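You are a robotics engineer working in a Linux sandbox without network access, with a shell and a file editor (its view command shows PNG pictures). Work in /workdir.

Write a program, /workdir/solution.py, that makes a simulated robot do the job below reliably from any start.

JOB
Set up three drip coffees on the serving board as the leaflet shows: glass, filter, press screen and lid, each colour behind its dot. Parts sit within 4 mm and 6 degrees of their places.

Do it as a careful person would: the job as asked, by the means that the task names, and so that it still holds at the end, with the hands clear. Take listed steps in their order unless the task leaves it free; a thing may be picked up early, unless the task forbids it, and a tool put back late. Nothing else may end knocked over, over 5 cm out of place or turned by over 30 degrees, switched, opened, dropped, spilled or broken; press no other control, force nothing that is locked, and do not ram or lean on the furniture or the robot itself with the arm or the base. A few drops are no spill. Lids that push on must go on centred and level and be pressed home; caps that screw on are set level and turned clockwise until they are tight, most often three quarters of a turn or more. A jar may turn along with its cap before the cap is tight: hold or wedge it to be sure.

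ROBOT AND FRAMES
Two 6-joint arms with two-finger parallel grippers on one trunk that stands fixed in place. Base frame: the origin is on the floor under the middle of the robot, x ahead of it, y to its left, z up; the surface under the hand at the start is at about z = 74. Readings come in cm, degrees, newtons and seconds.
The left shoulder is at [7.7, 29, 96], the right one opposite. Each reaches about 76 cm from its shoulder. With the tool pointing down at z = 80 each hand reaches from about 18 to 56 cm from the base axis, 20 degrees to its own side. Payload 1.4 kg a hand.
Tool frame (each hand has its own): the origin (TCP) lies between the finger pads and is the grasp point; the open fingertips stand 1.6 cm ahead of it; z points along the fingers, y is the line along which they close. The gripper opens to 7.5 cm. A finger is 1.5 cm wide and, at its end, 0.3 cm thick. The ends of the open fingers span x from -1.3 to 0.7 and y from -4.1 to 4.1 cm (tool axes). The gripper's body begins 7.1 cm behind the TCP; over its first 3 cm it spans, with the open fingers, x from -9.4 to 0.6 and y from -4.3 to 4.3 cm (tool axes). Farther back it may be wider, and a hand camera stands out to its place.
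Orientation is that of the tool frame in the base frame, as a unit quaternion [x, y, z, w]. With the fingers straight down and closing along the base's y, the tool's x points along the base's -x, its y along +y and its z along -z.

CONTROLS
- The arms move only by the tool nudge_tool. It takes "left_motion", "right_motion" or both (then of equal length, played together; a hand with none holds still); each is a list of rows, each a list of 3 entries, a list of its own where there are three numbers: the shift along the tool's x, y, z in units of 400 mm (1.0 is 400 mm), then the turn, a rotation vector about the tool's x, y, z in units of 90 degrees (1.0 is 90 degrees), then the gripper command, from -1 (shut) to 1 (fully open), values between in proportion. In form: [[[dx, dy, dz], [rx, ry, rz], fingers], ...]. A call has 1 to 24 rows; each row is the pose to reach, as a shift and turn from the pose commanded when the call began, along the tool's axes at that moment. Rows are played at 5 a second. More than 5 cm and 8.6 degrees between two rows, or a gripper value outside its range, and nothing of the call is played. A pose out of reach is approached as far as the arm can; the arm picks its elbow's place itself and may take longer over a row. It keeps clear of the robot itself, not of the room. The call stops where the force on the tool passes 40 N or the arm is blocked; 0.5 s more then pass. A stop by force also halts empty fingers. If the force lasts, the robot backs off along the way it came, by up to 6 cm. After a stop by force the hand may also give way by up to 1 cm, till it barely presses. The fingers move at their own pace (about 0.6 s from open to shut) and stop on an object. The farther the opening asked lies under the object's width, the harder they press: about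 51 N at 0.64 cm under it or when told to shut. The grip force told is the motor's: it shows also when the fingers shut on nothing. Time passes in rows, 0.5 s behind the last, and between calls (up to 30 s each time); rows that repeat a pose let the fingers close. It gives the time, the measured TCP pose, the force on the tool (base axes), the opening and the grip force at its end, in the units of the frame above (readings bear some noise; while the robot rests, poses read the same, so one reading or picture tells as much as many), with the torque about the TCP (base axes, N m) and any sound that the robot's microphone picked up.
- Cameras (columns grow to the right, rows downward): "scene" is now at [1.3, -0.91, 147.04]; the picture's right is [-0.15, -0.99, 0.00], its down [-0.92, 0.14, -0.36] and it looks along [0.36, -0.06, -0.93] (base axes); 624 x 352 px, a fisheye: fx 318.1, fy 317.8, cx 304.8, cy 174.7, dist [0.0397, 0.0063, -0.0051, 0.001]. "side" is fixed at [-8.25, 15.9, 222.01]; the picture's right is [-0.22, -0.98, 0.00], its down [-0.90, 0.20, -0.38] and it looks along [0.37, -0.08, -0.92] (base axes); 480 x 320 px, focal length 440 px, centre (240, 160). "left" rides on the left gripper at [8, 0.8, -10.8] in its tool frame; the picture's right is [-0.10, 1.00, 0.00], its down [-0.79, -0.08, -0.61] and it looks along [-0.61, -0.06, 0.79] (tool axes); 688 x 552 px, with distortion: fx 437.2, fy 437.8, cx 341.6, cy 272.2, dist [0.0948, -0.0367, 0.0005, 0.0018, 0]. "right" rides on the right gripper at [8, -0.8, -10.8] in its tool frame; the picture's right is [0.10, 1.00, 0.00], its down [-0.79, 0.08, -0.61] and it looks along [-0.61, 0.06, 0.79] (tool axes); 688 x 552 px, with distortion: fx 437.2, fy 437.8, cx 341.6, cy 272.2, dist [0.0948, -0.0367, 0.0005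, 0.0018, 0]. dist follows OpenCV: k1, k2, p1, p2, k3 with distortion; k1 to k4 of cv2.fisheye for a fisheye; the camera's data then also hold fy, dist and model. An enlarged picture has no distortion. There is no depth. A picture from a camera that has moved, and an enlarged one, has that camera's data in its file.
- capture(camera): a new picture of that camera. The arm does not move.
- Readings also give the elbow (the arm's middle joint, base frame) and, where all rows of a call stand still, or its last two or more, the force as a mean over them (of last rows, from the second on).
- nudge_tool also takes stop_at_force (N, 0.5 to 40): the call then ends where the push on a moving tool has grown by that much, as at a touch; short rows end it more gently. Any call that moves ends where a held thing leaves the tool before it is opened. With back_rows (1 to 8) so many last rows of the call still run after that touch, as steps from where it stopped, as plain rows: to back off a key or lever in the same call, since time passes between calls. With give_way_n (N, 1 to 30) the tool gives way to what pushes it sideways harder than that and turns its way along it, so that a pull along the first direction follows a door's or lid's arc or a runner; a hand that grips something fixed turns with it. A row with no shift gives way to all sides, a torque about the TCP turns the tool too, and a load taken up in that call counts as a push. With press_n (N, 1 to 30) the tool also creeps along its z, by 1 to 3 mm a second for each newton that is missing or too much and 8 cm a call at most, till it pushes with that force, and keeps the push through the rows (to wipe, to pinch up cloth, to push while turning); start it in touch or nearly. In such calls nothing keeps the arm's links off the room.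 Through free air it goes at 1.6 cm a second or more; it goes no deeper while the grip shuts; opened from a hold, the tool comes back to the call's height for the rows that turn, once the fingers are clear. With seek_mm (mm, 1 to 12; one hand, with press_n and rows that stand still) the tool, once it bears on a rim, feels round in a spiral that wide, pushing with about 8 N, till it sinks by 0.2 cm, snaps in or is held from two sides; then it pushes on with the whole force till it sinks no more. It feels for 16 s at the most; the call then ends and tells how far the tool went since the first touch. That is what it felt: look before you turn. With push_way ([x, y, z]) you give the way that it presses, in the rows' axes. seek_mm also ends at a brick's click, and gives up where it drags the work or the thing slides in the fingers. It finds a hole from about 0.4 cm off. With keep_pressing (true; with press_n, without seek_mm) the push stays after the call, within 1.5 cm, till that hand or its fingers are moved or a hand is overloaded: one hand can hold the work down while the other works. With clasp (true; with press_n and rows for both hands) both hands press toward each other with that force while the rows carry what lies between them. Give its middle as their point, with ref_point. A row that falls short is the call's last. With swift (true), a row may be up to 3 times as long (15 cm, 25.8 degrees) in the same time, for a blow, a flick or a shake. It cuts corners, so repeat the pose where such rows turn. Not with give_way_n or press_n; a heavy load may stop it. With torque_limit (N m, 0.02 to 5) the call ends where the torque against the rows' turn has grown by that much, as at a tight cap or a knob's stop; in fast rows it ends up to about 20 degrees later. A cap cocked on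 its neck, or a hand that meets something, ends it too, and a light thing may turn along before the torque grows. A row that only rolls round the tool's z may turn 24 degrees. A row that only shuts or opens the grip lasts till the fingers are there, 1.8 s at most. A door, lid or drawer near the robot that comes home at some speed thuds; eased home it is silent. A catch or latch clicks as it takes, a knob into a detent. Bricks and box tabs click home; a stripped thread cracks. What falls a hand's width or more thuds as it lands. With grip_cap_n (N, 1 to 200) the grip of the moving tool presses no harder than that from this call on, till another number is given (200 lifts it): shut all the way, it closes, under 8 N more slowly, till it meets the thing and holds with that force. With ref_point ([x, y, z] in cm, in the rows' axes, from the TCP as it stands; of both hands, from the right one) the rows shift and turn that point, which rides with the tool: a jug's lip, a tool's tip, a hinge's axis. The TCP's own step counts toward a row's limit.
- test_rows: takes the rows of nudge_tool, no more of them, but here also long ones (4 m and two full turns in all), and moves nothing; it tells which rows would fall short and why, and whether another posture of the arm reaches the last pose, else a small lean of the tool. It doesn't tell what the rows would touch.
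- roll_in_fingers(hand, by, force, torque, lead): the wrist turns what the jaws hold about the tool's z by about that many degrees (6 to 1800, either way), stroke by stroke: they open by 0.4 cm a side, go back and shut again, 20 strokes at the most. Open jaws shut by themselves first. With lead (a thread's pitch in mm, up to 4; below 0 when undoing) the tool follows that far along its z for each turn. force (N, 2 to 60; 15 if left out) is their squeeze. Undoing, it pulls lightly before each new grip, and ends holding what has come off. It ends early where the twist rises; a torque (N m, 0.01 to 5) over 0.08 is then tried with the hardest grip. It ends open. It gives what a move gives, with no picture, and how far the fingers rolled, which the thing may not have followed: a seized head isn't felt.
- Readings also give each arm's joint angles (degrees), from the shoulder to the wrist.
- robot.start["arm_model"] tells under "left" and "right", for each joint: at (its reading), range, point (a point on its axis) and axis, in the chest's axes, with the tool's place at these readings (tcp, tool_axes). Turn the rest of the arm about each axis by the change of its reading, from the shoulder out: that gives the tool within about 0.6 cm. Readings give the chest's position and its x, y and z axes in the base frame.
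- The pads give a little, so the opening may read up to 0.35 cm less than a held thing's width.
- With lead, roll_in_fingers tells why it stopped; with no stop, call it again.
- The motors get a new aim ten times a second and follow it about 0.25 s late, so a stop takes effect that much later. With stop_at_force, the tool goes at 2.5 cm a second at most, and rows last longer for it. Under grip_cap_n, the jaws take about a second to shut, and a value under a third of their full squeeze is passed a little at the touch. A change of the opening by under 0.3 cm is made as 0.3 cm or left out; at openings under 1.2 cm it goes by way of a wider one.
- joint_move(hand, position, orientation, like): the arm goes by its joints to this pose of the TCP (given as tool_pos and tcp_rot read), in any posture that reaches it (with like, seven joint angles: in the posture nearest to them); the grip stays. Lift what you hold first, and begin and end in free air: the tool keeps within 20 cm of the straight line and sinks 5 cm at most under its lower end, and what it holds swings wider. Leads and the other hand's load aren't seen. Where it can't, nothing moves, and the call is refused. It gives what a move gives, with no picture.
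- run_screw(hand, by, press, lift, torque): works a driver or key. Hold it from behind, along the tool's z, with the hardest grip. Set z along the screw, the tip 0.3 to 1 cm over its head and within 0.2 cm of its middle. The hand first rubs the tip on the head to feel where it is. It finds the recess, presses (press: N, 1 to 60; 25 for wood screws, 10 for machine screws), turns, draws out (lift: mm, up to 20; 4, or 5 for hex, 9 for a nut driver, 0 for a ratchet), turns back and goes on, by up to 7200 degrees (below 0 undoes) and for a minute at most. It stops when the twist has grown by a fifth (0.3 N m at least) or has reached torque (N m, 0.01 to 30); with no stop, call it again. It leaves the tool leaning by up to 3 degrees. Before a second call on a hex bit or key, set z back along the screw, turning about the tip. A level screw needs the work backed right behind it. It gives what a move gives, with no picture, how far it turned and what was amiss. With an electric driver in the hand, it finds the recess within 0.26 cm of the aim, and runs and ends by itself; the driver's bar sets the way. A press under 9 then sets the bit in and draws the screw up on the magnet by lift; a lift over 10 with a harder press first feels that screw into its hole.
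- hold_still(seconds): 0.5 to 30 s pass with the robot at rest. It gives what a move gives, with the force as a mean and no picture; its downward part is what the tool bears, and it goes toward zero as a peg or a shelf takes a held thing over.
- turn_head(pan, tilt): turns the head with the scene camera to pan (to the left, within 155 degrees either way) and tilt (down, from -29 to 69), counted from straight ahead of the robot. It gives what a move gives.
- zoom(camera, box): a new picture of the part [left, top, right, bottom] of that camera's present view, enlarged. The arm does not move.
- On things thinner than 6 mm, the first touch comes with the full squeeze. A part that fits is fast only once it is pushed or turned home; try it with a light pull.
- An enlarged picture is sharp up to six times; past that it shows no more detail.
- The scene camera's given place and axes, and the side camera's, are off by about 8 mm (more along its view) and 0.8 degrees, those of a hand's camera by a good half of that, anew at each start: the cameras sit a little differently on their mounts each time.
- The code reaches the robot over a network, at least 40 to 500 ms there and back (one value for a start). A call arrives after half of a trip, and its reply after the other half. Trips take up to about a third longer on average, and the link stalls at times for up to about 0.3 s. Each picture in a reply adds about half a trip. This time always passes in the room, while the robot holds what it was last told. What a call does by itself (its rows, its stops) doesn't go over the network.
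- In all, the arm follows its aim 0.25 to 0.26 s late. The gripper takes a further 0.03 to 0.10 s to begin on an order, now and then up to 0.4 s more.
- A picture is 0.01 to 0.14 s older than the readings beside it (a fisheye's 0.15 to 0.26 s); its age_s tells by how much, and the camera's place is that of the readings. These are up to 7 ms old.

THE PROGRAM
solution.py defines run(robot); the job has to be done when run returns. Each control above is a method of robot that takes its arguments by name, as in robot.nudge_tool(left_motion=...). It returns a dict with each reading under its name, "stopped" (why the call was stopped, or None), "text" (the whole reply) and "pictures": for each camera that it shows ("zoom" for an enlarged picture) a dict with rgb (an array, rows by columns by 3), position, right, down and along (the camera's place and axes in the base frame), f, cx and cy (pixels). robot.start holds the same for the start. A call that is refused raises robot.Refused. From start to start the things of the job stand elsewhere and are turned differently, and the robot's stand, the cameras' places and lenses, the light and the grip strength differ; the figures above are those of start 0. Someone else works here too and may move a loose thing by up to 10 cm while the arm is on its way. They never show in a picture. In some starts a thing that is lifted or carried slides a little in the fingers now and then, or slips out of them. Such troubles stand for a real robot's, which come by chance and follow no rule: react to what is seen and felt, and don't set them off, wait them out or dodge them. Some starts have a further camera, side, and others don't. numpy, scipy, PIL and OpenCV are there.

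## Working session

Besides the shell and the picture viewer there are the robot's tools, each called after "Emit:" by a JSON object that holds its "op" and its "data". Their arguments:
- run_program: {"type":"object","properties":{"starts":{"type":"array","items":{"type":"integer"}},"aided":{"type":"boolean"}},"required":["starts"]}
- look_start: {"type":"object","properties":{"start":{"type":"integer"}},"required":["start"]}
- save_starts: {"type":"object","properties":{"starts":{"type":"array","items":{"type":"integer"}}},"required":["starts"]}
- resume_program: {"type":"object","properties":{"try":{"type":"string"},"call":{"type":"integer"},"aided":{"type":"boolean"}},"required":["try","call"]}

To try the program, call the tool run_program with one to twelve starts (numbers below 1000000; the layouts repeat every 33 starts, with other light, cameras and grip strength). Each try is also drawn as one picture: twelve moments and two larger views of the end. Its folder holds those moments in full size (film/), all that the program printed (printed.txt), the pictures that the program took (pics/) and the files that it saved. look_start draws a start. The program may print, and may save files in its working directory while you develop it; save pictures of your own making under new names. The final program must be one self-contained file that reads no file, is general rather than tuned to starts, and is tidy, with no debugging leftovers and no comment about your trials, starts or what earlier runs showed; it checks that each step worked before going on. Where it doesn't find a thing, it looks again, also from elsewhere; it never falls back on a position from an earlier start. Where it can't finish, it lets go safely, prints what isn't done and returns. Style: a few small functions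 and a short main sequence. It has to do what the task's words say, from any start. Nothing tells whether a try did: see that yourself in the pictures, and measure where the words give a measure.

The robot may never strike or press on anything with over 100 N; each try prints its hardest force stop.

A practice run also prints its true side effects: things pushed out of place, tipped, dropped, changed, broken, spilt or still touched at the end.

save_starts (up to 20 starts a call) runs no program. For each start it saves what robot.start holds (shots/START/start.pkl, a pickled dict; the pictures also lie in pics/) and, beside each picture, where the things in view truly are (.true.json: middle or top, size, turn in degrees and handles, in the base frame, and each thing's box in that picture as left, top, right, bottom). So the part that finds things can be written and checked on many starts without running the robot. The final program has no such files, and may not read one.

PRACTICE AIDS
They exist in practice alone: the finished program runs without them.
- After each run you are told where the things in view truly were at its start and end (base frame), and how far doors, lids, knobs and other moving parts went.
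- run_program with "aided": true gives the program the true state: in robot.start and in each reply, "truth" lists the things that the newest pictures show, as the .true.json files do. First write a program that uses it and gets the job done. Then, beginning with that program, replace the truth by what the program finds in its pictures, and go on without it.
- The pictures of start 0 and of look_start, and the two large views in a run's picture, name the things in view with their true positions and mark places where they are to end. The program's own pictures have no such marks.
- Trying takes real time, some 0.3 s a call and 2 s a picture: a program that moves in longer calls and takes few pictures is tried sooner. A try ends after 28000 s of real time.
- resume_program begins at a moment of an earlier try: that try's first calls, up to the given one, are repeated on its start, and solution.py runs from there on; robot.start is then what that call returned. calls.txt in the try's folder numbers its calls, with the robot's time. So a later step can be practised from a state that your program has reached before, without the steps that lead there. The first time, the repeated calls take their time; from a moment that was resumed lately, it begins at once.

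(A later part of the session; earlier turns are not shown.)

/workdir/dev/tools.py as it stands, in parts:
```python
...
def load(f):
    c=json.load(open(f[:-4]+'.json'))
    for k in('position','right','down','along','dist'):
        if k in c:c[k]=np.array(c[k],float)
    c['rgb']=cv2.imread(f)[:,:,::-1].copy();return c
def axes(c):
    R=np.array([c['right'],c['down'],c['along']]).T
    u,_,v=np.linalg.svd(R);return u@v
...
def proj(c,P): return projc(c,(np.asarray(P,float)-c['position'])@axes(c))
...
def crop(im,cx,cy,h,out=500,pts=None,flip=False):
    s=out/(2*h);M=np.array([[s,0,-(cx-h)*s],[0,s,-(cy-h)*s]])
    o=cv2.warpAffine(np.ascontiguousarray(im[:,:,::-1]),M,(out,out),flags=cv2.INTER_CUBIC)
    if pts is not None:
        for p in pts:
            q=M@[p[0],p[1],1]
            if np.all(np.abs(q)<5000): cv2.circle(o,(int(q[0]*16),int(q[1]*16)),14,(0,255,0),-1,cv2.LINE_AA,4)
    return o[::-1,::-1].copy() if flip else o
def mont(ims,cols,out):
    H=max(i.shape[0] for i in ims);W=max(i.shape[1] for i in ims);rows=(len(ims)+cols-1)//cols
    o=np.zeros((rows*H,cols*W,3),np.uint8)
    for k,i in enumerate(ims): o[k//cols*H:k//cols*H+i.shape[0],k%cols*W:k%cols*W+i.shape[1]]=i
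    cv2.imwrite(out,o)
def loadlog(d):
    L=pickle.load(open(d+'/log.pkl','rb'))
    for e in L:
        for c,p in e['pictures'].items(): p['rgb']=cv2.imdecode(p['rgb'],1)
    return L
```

View /workdir/tmp/m.png

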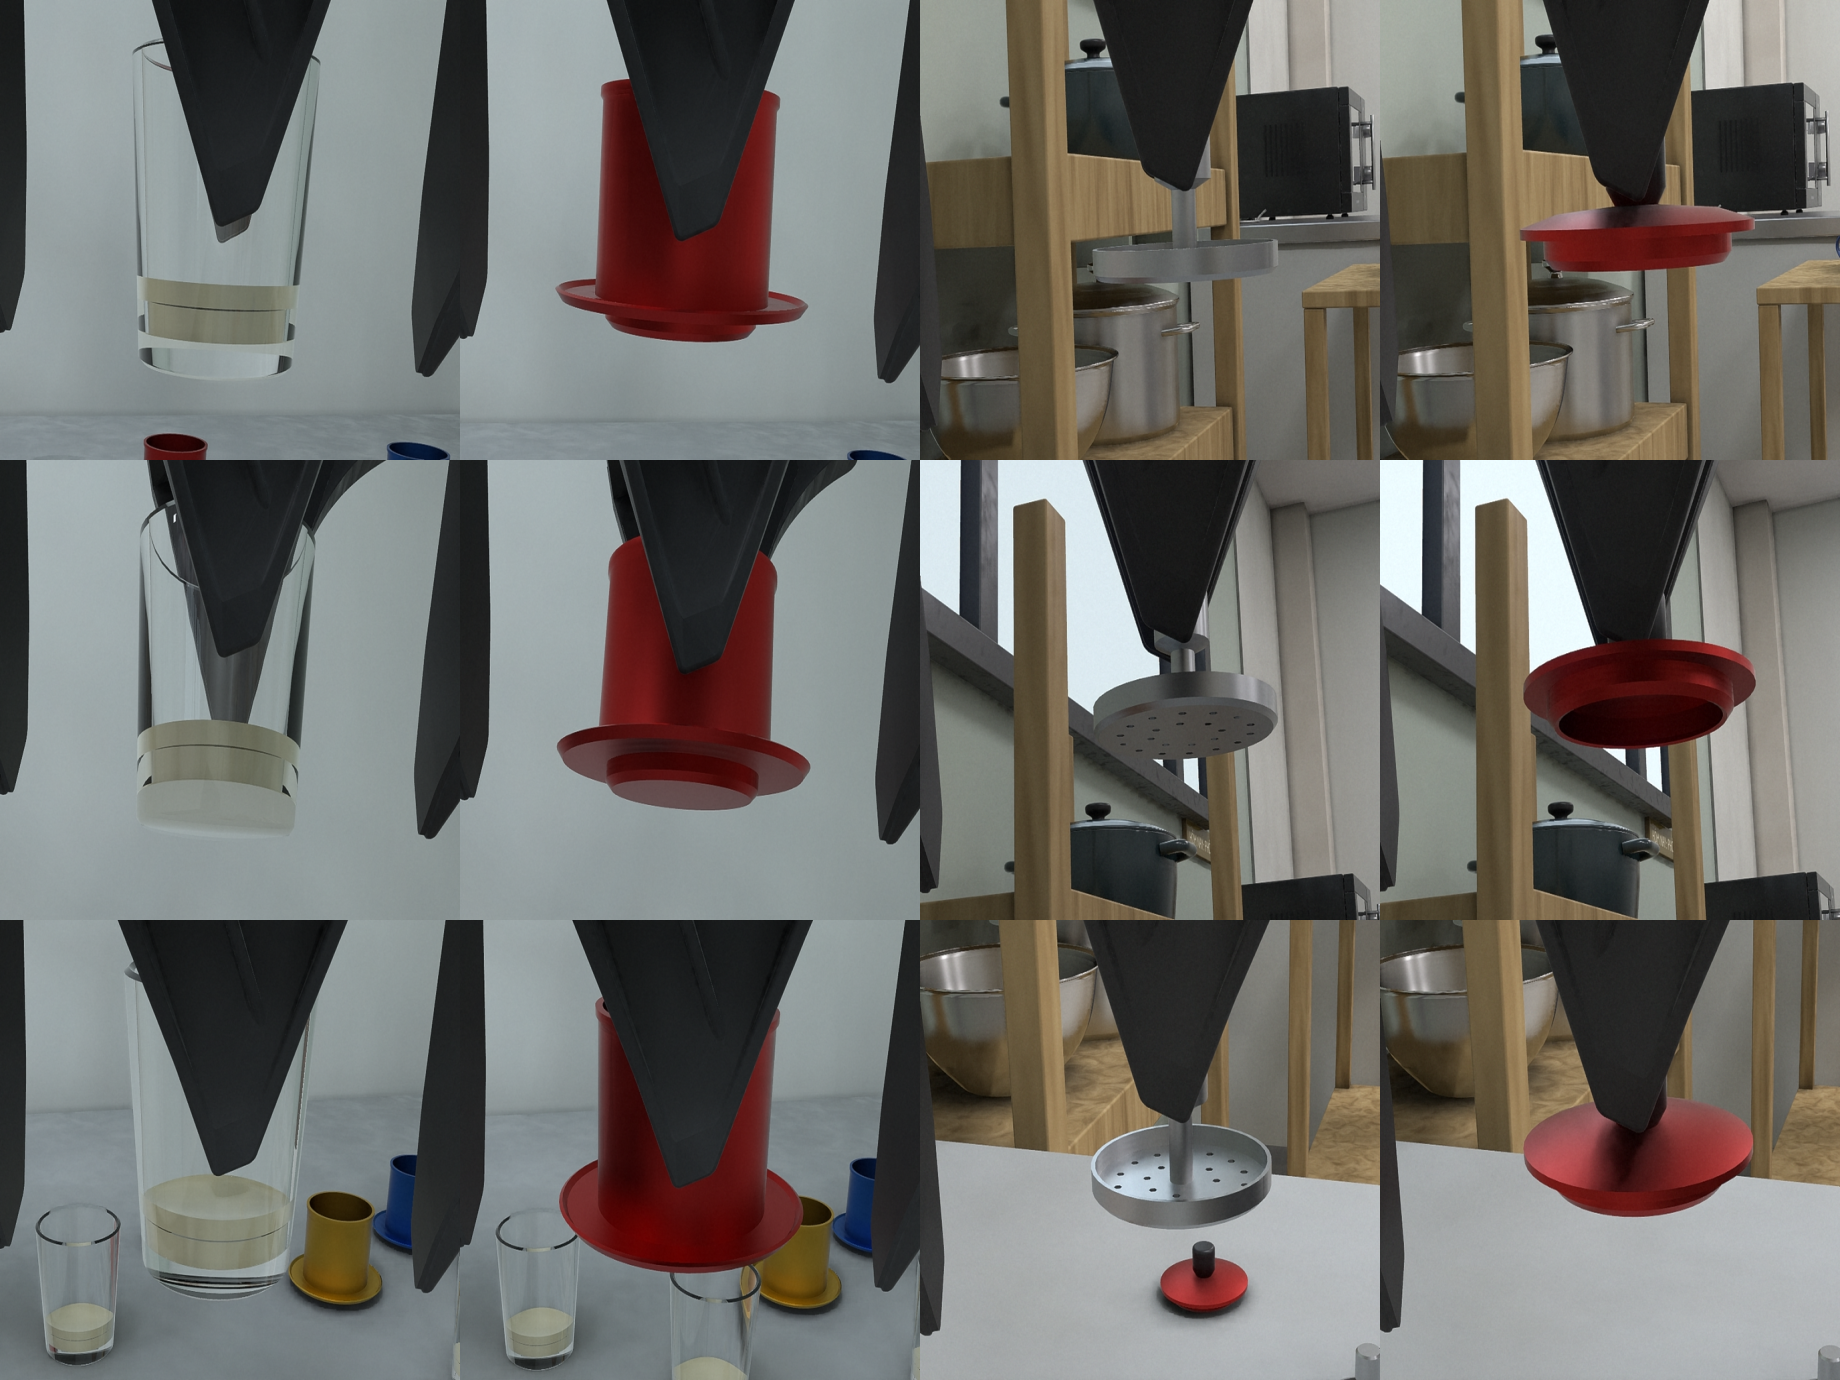

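View /workdir/tmp/m2.png

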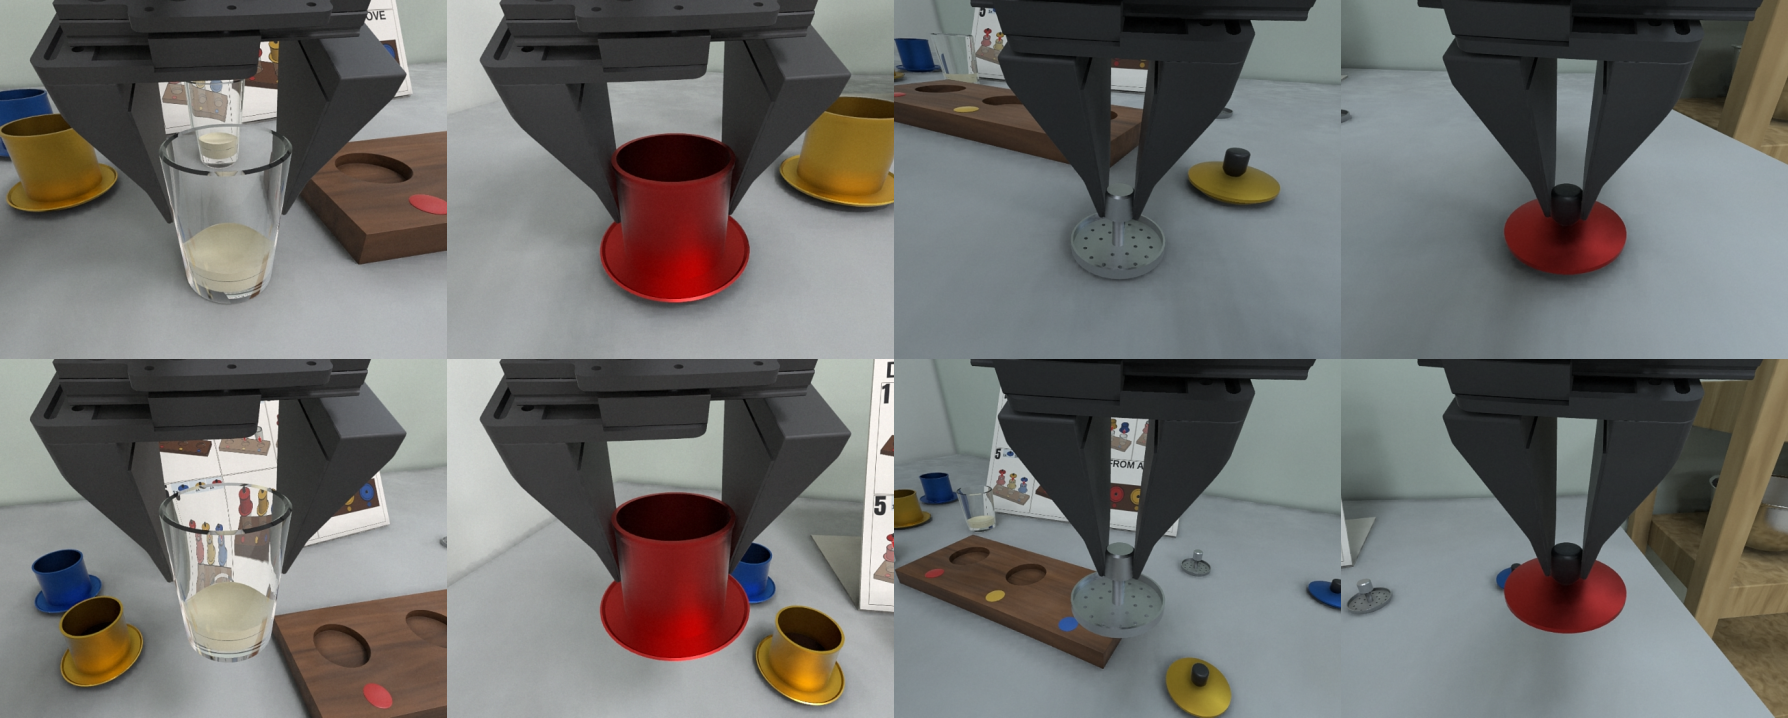

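```bash
cd /workdir; cat > dev/geo.py <<'E'
"""bundle fit of part dimensions"""
import sys;sys.path.insert(0,'/workdir/dev')
from tools import *
from scipy.optimize import least_squares
def ring(r,z,c=(0,0),n=96):
    a=np.linspace(0,2*np.pi,n,endpoint=False)
    return np.c_[c[0]+r*np.cos(a),c[1]+r*np.sin(a),np.full(n,z)],np.c_[-np.sin(a),np.cos(a),0*a]
def seg(a,b,n):
    a,b=np.array(a,float),np.array(b,float)
    return a+np.linspace(.04,.96,n)[:,None]*(b-a),np.tile((b-a)/np.linalg.norm(b-a),(n,1))
def wall(r0,z0,r1,z1,eye,n=20):
    re=r0+(r1-r0)*(eye[2]-z0)/(z1-z0);d=np.arccos(np.clip(re/np.hypot(*eye[:2]),-1,1));a=np.arctan2(eye[1],eye[0])
    return [seg([r0*np.cos(b),r0*np.sin(b),z0],[r1*np.cos(b),r1*np.sin(b),z1],n) for b in(a-d,a+d)]
def inside(poly,r,z):
    m=np.zeros((1000,500),np.uint8);cv2.fillPoly(m,[np.round(np.array(poly)*100+[0,50]).astype(np.int32)],1)
    return m[np.clip((z*100+50).astype(int),0,999),np.clip((r*100).astype(int),0,499)]>0
def visible(poly,P,eye):
    d=eye-P;d/=np.linalg.norm(d,axis=1)[:,None]
    Q=P[:,None]+d[:,None]*np.arange(.08,9,.05)[None,:,None]
    return inside(poly,np.hypot(Q[...,0],Q[...,1]),Q[...,2]).sum(1)<2
def search(img,u,n,rng):
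    t=np.arange(-rng-1,rng+1.01,.5)
    X=(u[:,None]+t[None,:,None]*n[:,None]).astype(np.float32)
    tan=np.c_[-n[:,1],n[:,0]].astype(np.float32)[:,None]
    pr=sum(cv2.remap(img,(X+k*tan)[...,0],(X+k*tan)[...,1],cv2.INTER_LINEAR,borderMode=cv2.BORDER_REPLICATE) for k in(-1.5,0,1.5))/3
    g=np.linalg.norm(pr[:,2:]-pr[:,:-2],axis=2);t=t[1:-1]
    pk=(g[:,1:-1]>=g[:,2:])&(g[:,1:-1]>g[:,:-2])
    s=np.where(pk,g[:,1:-1]*np.exp(-.5*(t[1:-1]/(rng*.7))**2),0);i=s.argmax(1)+1;k=np.arange(len(u))
    a,b,c=g[k,i-1],g[k,i],g[k,i+1]
    return t[i]+.25*(a-c)/np.minimum(a-2*b+c,-1e-6)*(s.max(1)>0),np.where(s.max(1)>0,b,0)
def prep(c,s=.8): return cv2.GaussianBlur(np.sqrt(c['rgb'].astype(np.float32)*255),(0,0),s)
def bundle(model,g0,free,views,rngs=(6,4,3,2,2),dof=5,show=None):
    """views: (cam, R, t) object pose in the read world"""
    g=dict(g0);V=[[c,prep(c,1.2 if c['f']>600 else .8),R.copy(),np.array(t,float)] for c,R,t in views]
    for it,rng in enumerate(rngs):
        obs=[]
        for c,img,R,t in V:
            eye=R.T@(c['position']-t);P,T,vis,lab=model(g,eye,True)
            u=proj(c,P@R.T+t);v=proj(c,(P+.01*T)@R.T+t)-u;v/=np.linalg.norm(v,axis=1)[:,None];n=np.c_[v[:,1],-v[:,0]]
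            H,W=img.shape[:2];vis&=(u>4).all(1)&(u<[W-4,H-4]).all(1)
            k=max(1,c['f']/np.linalg.norm(eye)/30)
            d,s=search(img,u,n,rng*k);vis&=s>2
            obs.append((eye,vis,u+d[:,None]*n,n,np.sqrt(np.minimum(s,15)/15)/k,lab,d))
        fr=free if it>=1 else []
        def unpack(x):
            gg=dict(g);gg.update({k:g[k]+x[i] for i,k in enumerate(fr)});x=x[len(fr):].reshape(-1,dof)
            return gg,[(R@Rot.from_rotvec(np.r_[y[3:],0][:3]*.1).as_matrix(),t+y[:3]) for y,(c,_,R,t) in zip(x,V)]
        def res(x):
            gg,ps=unpack(x);o=[x*.05]
            for (R,t),(eye,vis,q,n,w,_,_),(c,*_) in zip(ps,obs,V):
                P=model(gg,eye,False)[vis];o.append(((proj(c,P@R.T+t)-q[vis])*n[vis]).sum(1)*w[vis])
            return np.concatenate(o)
        sol=least_squares(res,np.zeros(len(fr)+dof*len(V)),loss='cauchy',f_scale=max(.3,rng/8),max_nfev=15)
        g,ps=unpack(sol.x)
        for v,(R,t) in zip(V,ps): v[2],v[3]=R,t
    print({k:round(float(v),3) for k,v in g.items()},'med',np.median(np.abs(sol.fun)))
    ims=[]
    for c,img,R,t in V:
        eye=R.T@(c['position']-t);P,T,vis,lab=model(g,eye,True);u=proj(c,P@R.T+t)[vis];H,W=img.shape[:2];u=u[(u>0).all(1)&(u<[W,H]).all(1)]
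        m=(u.max(0)+u.min(0))/2;ims.append(crop(c['rgb'],*m,np.ptp(u,axis=0).max()/2+10,show or 400,u,True))
        print('  t',t,'up',np.degrees(R[:2,2]), 'yaw %.2f'%np.degrees(np.arctan2(R[1,0],R[0,0])))
    return g,V,ims
def lathe(fn):
    def model(g,eye,full):
        poly,rings,walls=fn(g);parts=[ring(*r) for r in rings]+[s for w in walls for s in wall(*w,eye)]
        P=np.vstack([p for p,_ in parts])
        if not full:return P
        return P,np.vstack([t for _,t in parts]),visible(poly,P,eye) if poly else np.ones(len(P),bool),None
    return model
def coarse(model,g,c,R,t,span=40):
    img=prep(c,1.2);gx,gy=cv2.Sobel(img,-1,1,0),cv2.Sobel(img,-1,0,1);best=(-1,)
    A=axes(c);D=np.linalg.norm(t-c['position']);k=c['f']/437
    for dz in np.arange(-1.5,1.6,.3):
        tt=t+dz*(t-c['position'])/D;P,T,vis,_=model(g,R.T@(c['position']-tt),True);P,T=P[vis],T[vis]
        u=proj(c,P@R.T+tt);v=proj(c,(P+.01*T)@R.T+tt)-u;v/=np.linalg.norm(v,axis=1)[:,None]
        s=np.arange(-span,span+1,2)*k;S=np.stack(np.meshgrid(s,s),-1).reshape(-1,2)
        X=(u[None]+S[:,None]).astype(np.float32)
        a=cv2.remap(gx,X[...,0],X[...,1],1);b=cv2.remap(gy,X[...,0],X[...,1],1)
        sc=np.minimum(np.linalg.norm(a*v[None,:,1:]-b*v[None,:,:1],axis=2),60).mean(1);i=sc.argmax()
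        if sc[i]>best[0]:best=(sc[i],tt+A[:,:2]@S[i]*((tt-c['position'])@A[:,2])/c['f'])
    return best[1]
E
cat > tmp/g1.py <<'E'
import sys;sys.path.insert(0,'dev')
from geo import *
L=loadlog('runs/005_start2');P4='runs/004_start2/pics/'
def pics(tag): return [list(e['pictures'].values())[0] for e in L if e['tag']==tag]
def board(g,eye,full):
    x,y,h=6,15.75,0
    C=[(-x,-y),(-x,y),(x,y),(x,-y)]
    parts=[seg([*C[i],0],[*C[(i+1)%4],0],(120,50)[i%2]) for i in range(4)]
    for k in(-1,0,1): parts+=[ring(g['rr'],0,(g['rx'],k*g['sp'])),ring(g['dr'],g['dz'],(g['dx'],k*g['sp']),40),ring(g['fr'],-g['dep'],(g['rx'],k*g['sp']))]
    P=np.vstack([p for p,_ in parts])
    if not full:return P
    Q=P+(eye-P)*((0-P[:,2])/(eye[2]-P[:,2]))[:,None]
    vis=(P[:,2]>-.1)|(np.hypot(Q[:,0]-g['rx'],(Q[:,1]+5)%10-5)<g['rr']-.15)
    return P,np.vstack([t for _,t in parts]),vis,None
g=dict(rr=2.65,rx=1.5,sp=10.5,dr=1.1,dx=-3.9,dz=0.0,fr=2.6,dep=1.0)
views=[]
for c in pics('board')[:1]+[load('runs/003_start2/pics/009_zoom.png')]:
    views.append((c,np.eye(3),coarse(board,g,c,np.eye(3),np.array([48.7,2,76.2]),12)))
g,V,ims=bundle(board,g,['rr','rx','sp','dr','dx','fr','dep'],views,rngs=(6,5,4,3,2,2,1.5),dof=6,show=900)
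mont([i[200:700] for i in ims],2,'tmp/m.png')
E
python3 tmp/g1.py
```

```text
{'rr': 2.612, 'rx': 0.998, 'sp': 10.496, 'dr': 1.051, 'dx': -4.26, 'dz': 0.0, 'fr': 2.463, 'dep': 0.697} med 0.08402921463196454
  t [49.13  2.4  74.87] up [-0.61 -0.27] yaw -0.09
  t [49.46  2.45 74.87] up [-0.61 -0.29] yaw -0.05
```

View /workdir/tmp/m.png

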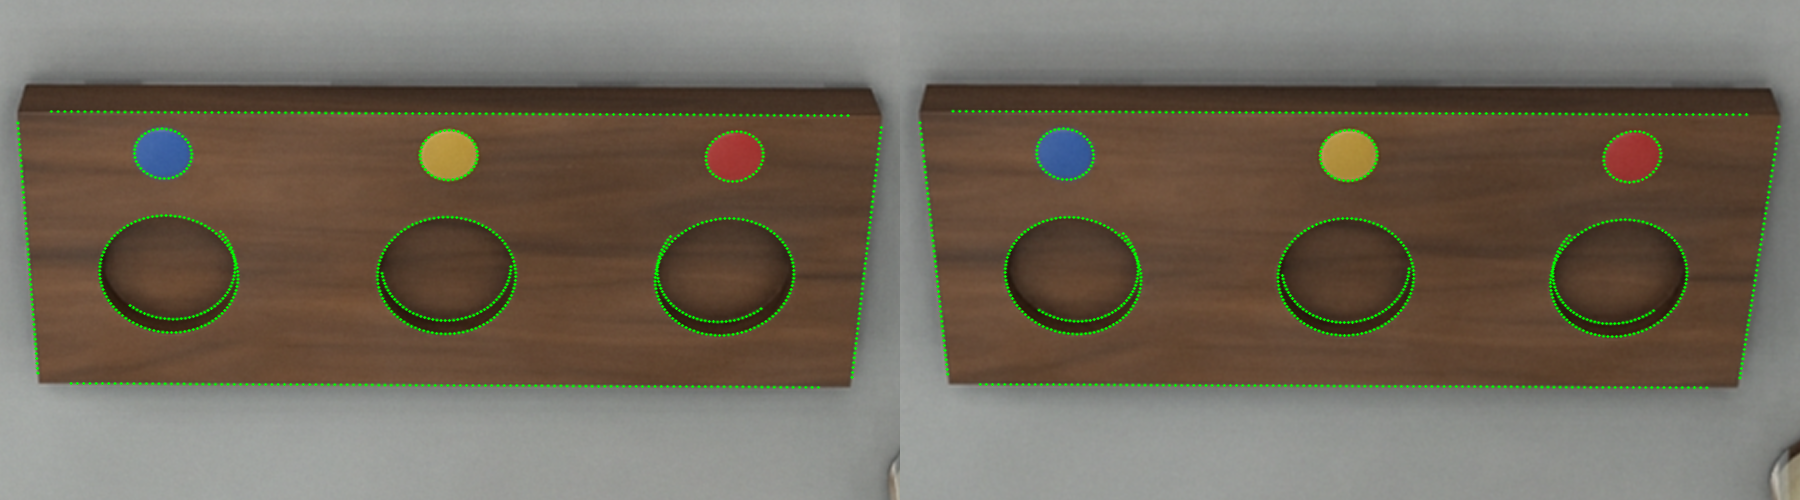

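```bash
cd /workdir; cat > tmp/g2.py <<'E'
import sys;sys.path.insert(0,'dev')
from geo import *
L=loadlog('runs/005_start2');P4='runs/004_start2/pics/'
def held(name):
    o=[]
    for e in L:
        if e['tag']==name+' zoom':
            sg=1 if name in('glass','filter') else -1
            o.append((e['pictures']['zoom'],np.array([35,6*sg,97-{'glass':5.5,'filter':4.3,'screen':3.4,'lid':3.0}[name]])))
    return o
def pre(name,xy): return [(list(e['pictures'].values())[0],np.array([*xy,74.])) for e in L if e['tag']==name+' pre']
@lathe
def glass(g):
    return None,[(2.9,7.5),(g['ri'],7.5)],[(g['rb'],.3,2.9,7.5)]
@lathe
def filt(g):
    poly=[(0,0),(g['r0'],0),(g['rs'],g['zs']),(g['rs'],g['zf']),(g['rf'],g['zf']),(3.9,g['zl']),(g['rl'],g['zl']),(g['rl']-.1,g['zf']+.1),(g['rc'],g['zf']+.1),(g['rc2'],5.5),(g['rt'],5.5),(g['rt'],5.8),(g['ri'],5.8),(g['ri'],2.4),(0,2.4)]
    return poly,[(g['r0'],0),(g['rf'],g['zf']),(3.9,g['zl']),(g['rl'],g['zl']),(g['rt'],5.8),(g['ri'],5.8)],[(g['rc'],1.2,g['rc2'],5.4),(g['rs'],g['zs'],g['rs'],g['zf'],)]
@lathe
def screen(g):
    poly=[(0,0),(g['r0'],0),(2.3,g['z0']),(2.3,g['zr']),(g['ri'],g['zr']),(g['ri'],g['zf']),(g['rs'],g['zf']),(g['rs'],g['zk']),(g['rk'],g['zk']),(g['rk'],3.2),(0,3.2)]
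    return poly,[(g['r0'],0),(2.3,g['z0']),(2.3,g['zr']),(g['ri'],g['zr']),(g['ri'],g['zf']),(g['rk'],g['zk']),(g['rk'],3.15)],[(g['rs'],.3,g['rs'],g['zk']),(g['rk'],g['zk'],g['rk'],3.1)]
@lathe
def lid(g):
    poly=[(0,0),(g['r0'],0),(g['rs'],g['zs']),(g['rs'],g['zb']),(2.9,g['zb']),(2.9,g['zt']),(1.5,1.25),(.45,1.4),(g['rk'],1.9),(g['rk'],2.8),(0,2.8)]
    return poly,[(g['r0'],0),(2.9,g['zb']),(2.9,g['zt']),(g['rk']-.05,2.75)],[(g['rs'],g['zs'],g['rs'],g['zb']),(g['rk'],1.9,g['rk'],2.7)]
allims=[]
for name,m,g,xy,fs in(('glass',glass,dict(ri=2.68,rb=2.45),(44,24.8),['019_left','021_left']),
  ('filter',filt,dict(r0=2.15,rs=2.35,zs=.25,rf=3.75,zf=.7,zl=1.0,rl=3.78,rc=2.65,rc2=2.65,rt=2.72,ri=2.5),(44.9,45.7),['029_left','031_left']),
  ('screen',screen,dict(r0=2.12,z0=.2,zr=.7,ri=2.18,zf=.2,rs=.3,zk=2.1,rk=.65),(35.6,-18.2),['039_right','041_right']),
  ('lid',lid,dict(r0=2.05,rs=2.3,zs=.3,zb=.75,zt=.9,rk=.7),(43.7,-39.1),['049_right','051_right'])):
    vs=held(name)+[(load(P4+f+'.png'),np.array([*xy,74.])) for f in fs]
    if name=='glass':vs=vs[:1]+vs[2:]
    views=[(c,np.eye(3),coarse(m,g,c,np.eye(3),t,44)) for c,t in vs]
    g,V,ims=bundle(m,g,list(g),views,rngs=(5,4,3,2,2,1.5,1.5),show=360)
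    allims+=ims+[ims[0]*0]*(5-len(ims))
mont(allims,5,'tmp/m.png')
E
python3 tmp/g2.py
```

```text
{'ri': 2.626, 'rb': 2.443} med 0.22075983536279833
  t [35.1   7.32 92.04] up [-2.14 -2.79] yaw -0.05
  t [35.04  7.33 91.9 ] up [-2.2  -0.85] yaw -0.01
  t [44.53 24.33 73.65] up [-1.92  0.05] yaw 0.00
  t [44.74 24.52 74.18] up [-0.33 -0.66] yaw 0.01
{'r0': 2.154, 'rs': 2.464, 'zs': 0.026, 'rf': 3.895, 'zf': 0.833, 'zl': 0.839, 'rl': 3.899, 'rc': 2.65, 'rc2': 2.65, 'rt': 2.815, 'ri': 2.592} med 0.12692430515952102
  t [35.39  8.01 93.07] up [-1.54 -2.83] yaw -0.05
  t [35.1   6.4  92.95] up [-2.12 -1.42] yaw -0.03
  t [34.99  6.55 93.28] up [-1.75 -1.74] yaw -0.04
  t [45.67 46.43 73.51] up [-1.74 -1.4 ] yaw -0.04
  t [45.76 46.71 74.18] up [-1.43 -2.11] yaw -0.04
{'r0': 2.174, 'z0': 0.121, 'zr': 0.602, 'ri': 2.301, 'zf': 0.121, 'rs': 0.298, 'zk': 1.911, 'rk': 0.703} med 0.1818331991149385
  t [35.25 -5.84 93.42] up [ 1.19 -1.46] yaw 0.03
  t [34.43 -6.99 94.6 ] up [-3.08  1.32] yaw 0.04
  t [34.67 -7.55 94.11] up [-1.92  1.55] yaw 0.04
  t [ 35.32 -18.31  74.3 ] up [0.42 0.19] yaw -0.00
  t [ 35.26 -18.39  74.28] up [-0.26  0.07] yaw 0.00
{'r0': 2.118, 'rs': 2.343, 'zs': 4.021, 'zb': 0.818, 'zt': 0.818, 'rk': 0.751} med 0.11337020443108911
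  t [35.11 -8.68 94.66] up [-0.03  0.95] yaw -0.00
  t [34.58 -7.25 95.06] up [-3.94  1.47] yaw 0.03
  t [34.72 -7.46 94.48] up [-2.19  2.24] yaw 0.04
  t [ 43.19 -39.46  74.45] up [0.06 0.51] yaw -0.00
  t [ 43.18 -39.48  74.36] up [-0.54  1.34] yaw 0.01
```

View /workdir/tmp/m.png

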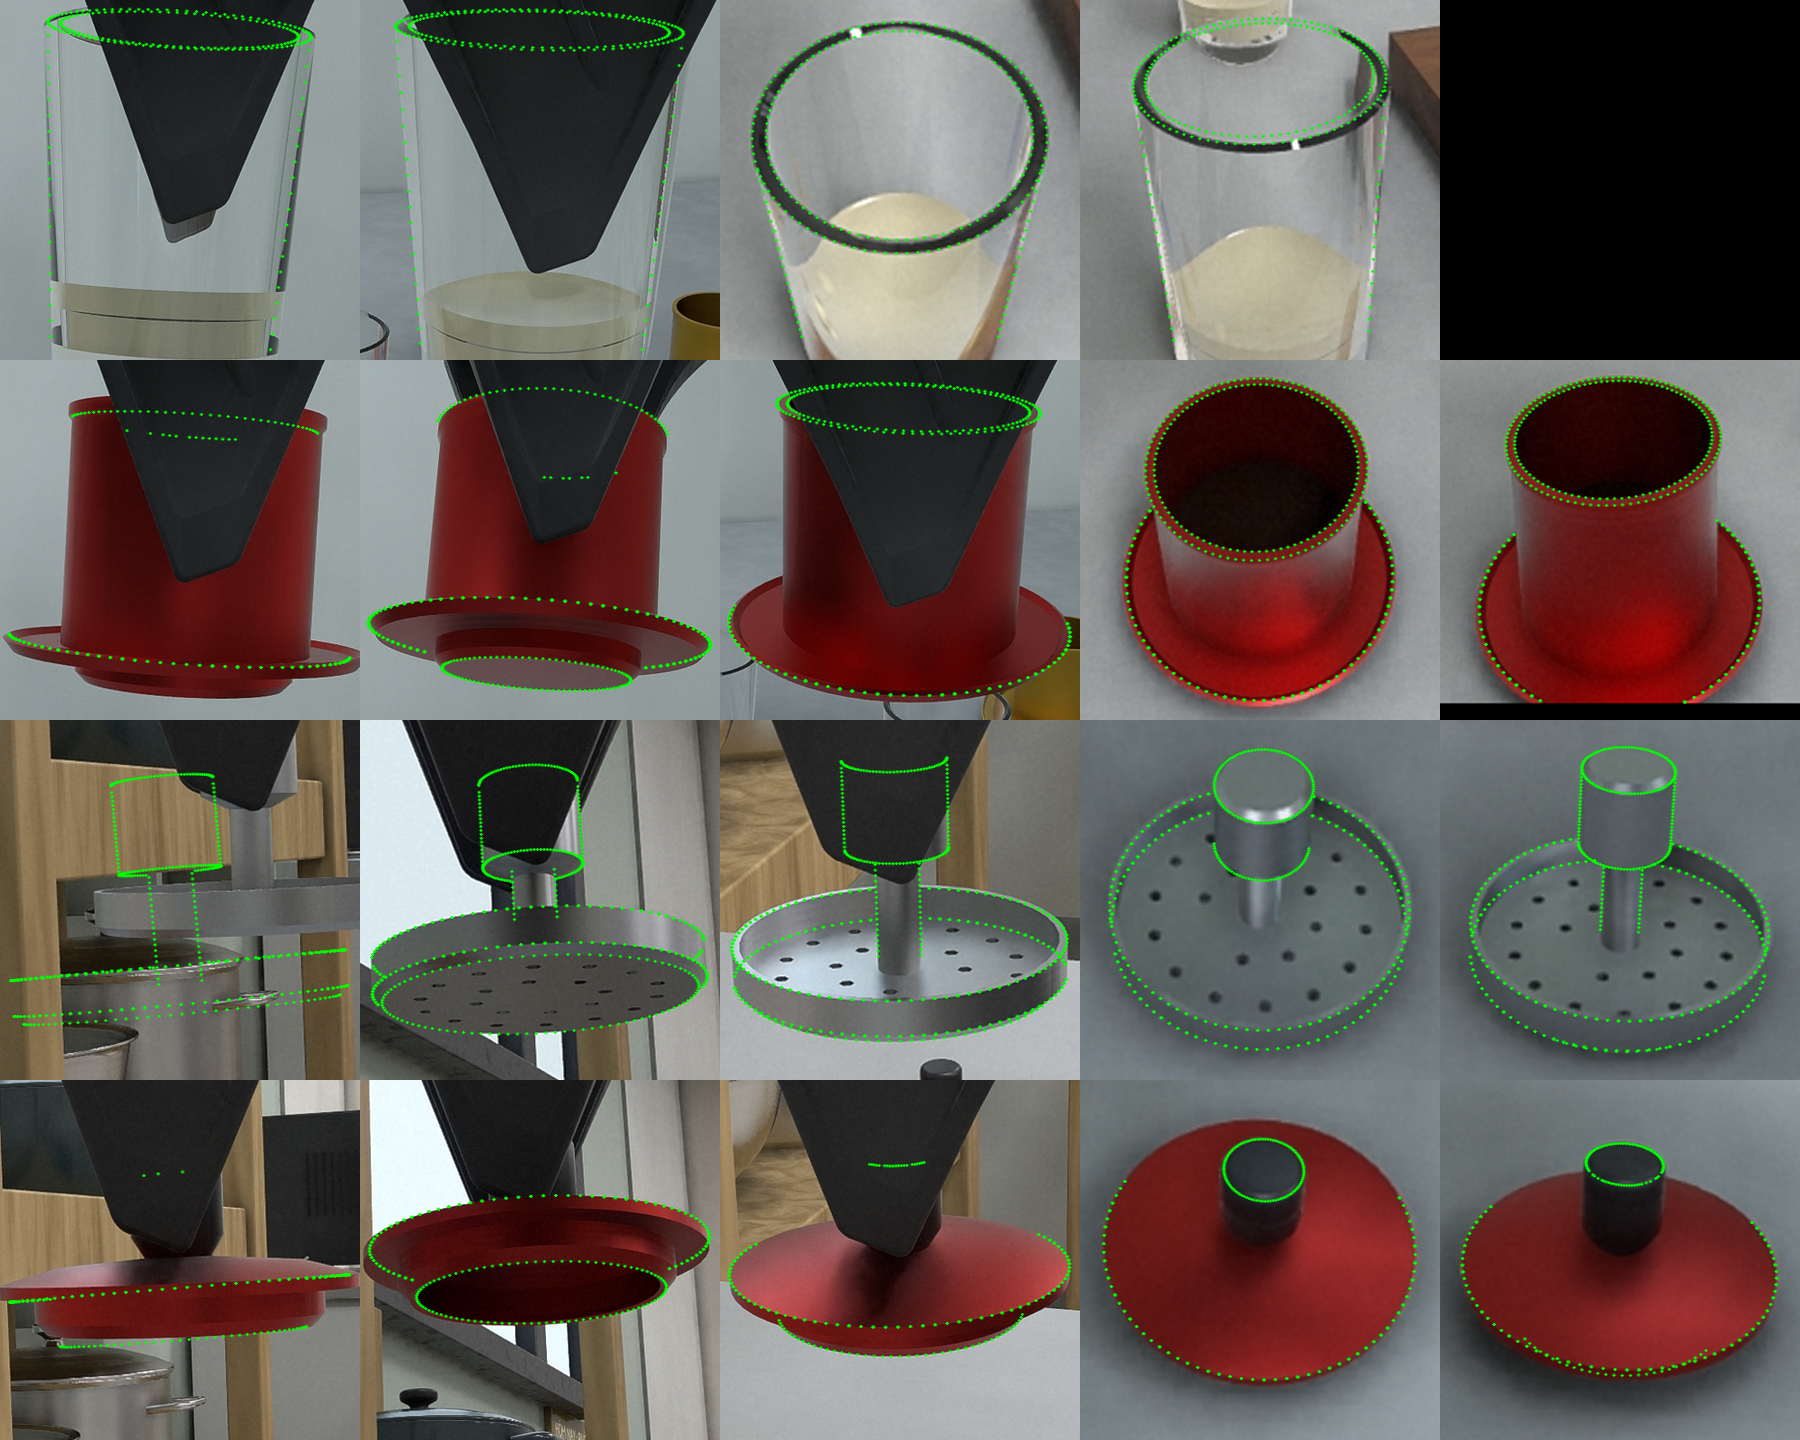

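```bash
cd /workdir; cat > tmp/g3.py <<'E'
import sys;sys.path.insert(0,'dev')
from geo import *
L=loadlog('runs/005_start2')
def z(name,i): return [e['pictures']['zoom'] for e in L if e['tag']==name+' zoom'][i]
# silhouette corner points, picked in the 460 px upright montage
ims=[]
for name,i,a,b,R,zz in(('glass',0,(133,50),(322,62),2.9,7.5),('filter',0,(96,290),(348,304),3.9,1.0),('screen',0,(172,252),(358,243),2.3,.7),('lid',0,(140,232),(375,214),2.9,.9)):
    c=z(name,i);im=c['rgb'][::-1,::-1,::-1].copy();k=im.shape[0]/460
    a,b=np.array(a)*k,np.array(b)*k;ex=(b-a)/np.linalg.norm(b-a);ey=np.array([ex[1],-ex[0]]);m=(a+b)/2
    s=np.linalg.norm(b-a)/2/R;D=c['f']/s;s*=np.sqrt(1-(R/D)**2)
    W=4.2 if R>3 or zz>5 else 3.2;top=8 if zz>5 else 6.3 if R>3 else 3.5;S=450/W
    X,Z=np.meshgrid(np.arange(900)/S-W,top-np.arange(int((top+.6)*S))/S)
    U=m+X[...,None]*ex*s+(Z[...,None]-zz)*ey*s
    o=cv2.remap(cv2.convertScaleAbs(im,alpha=1.6),U[...,0].astype(np.float32),U[...,1].astype(np.float32),2)
    for x in np.arange(-4,4.1,.5): cv2.line(o,(int((x+W)*S),0),(int((x+W)*S),2000),(0,160,0) if x%1 else (0,255,255),1)
    for y in np.arange(0,8,.5): cv2.line(o,(0,int((top-y)*S)),(900,int((top-y)*S)),(0,160,0) if y%1 else (0,255,255),1);cv2.putText(o,str(y),(0,int((top-y)*S)),0,.5,(0,0,255))
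    ims.append(o);print(name,D,S)
cv2.imwrite('tmp/m.png',np.vstack([np.hstack([ims[0][-730:],ims[1][-730:]]),np.hstack(ims[2:])]))
E
python3 tmp/g3.py
```

```text
glass 28.191493930610218 107.14285714285714
filter 28.437535585327442 107.14285714285714
screen 29.363530298077855 140.625
lid 29.25237060632089 140.625
```

View /workdir/tmp/m.png

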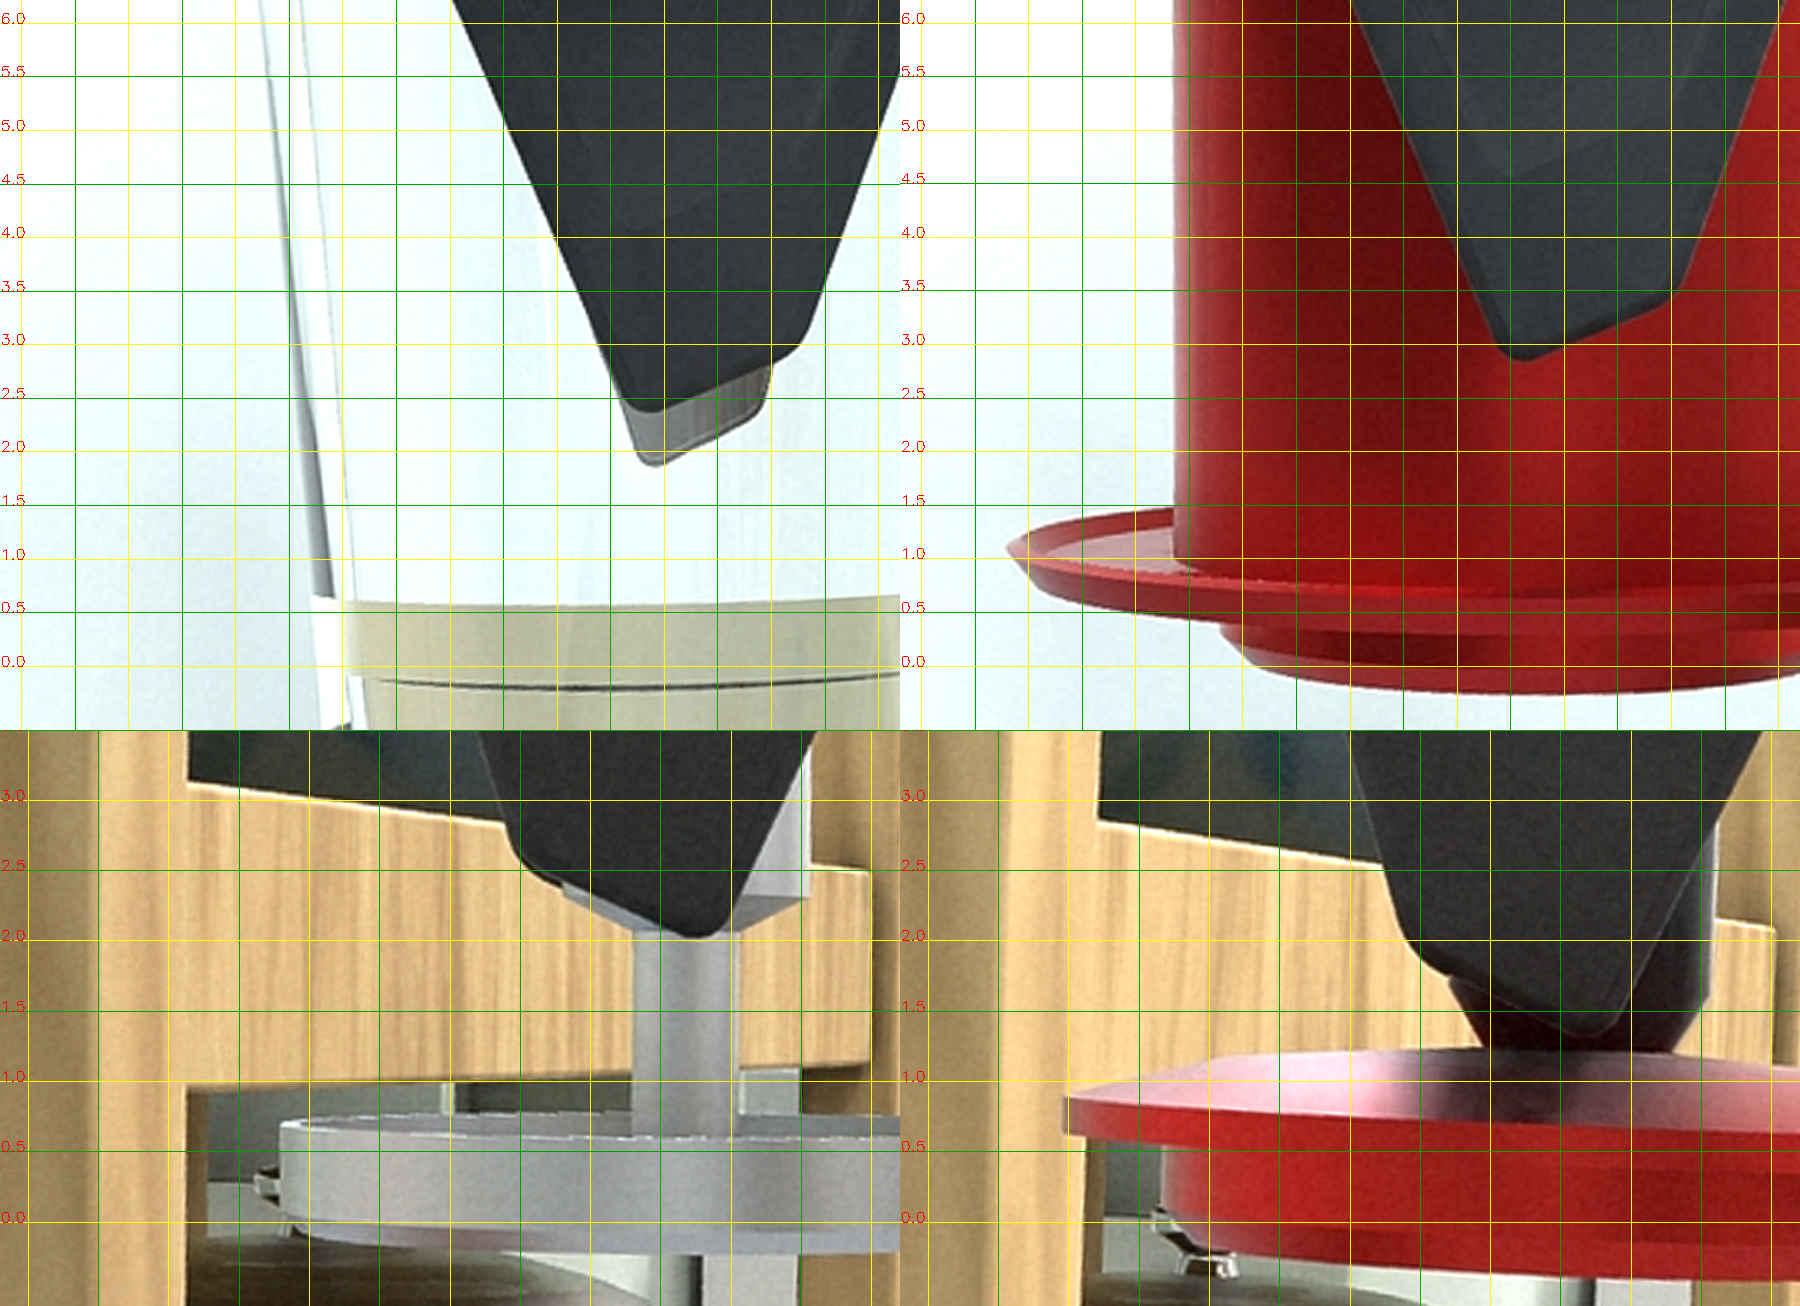

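```bash
cd /workdir; sed -i 's|k=im.shape\[0\]/460|k=np.array(im.shape[1::-1])/460;print(im.shape)|' tmp/g3.py; sed -i 's|ims\[0\]\[-730:\],ims\[1\]\[-730:\]|ims[0][-920:],np.pad(ims[1],((920-len(ims[1]),0),(0,0),(0,0)))|; s|alpha=1.6|alpha=1.25|' tmp/g3.py; python3 tmp/g3.py
```

```text
(548, 688, 3)
glass 22.47135029118895 107.14285714285714
(548, 688, 3)
filter 22.663577666888504 107.14285714285714
(548, 688, 3)
screen 23.398385533799708 140.625
(548, 688, 3)
lid 23.324733698942186 140.625
```

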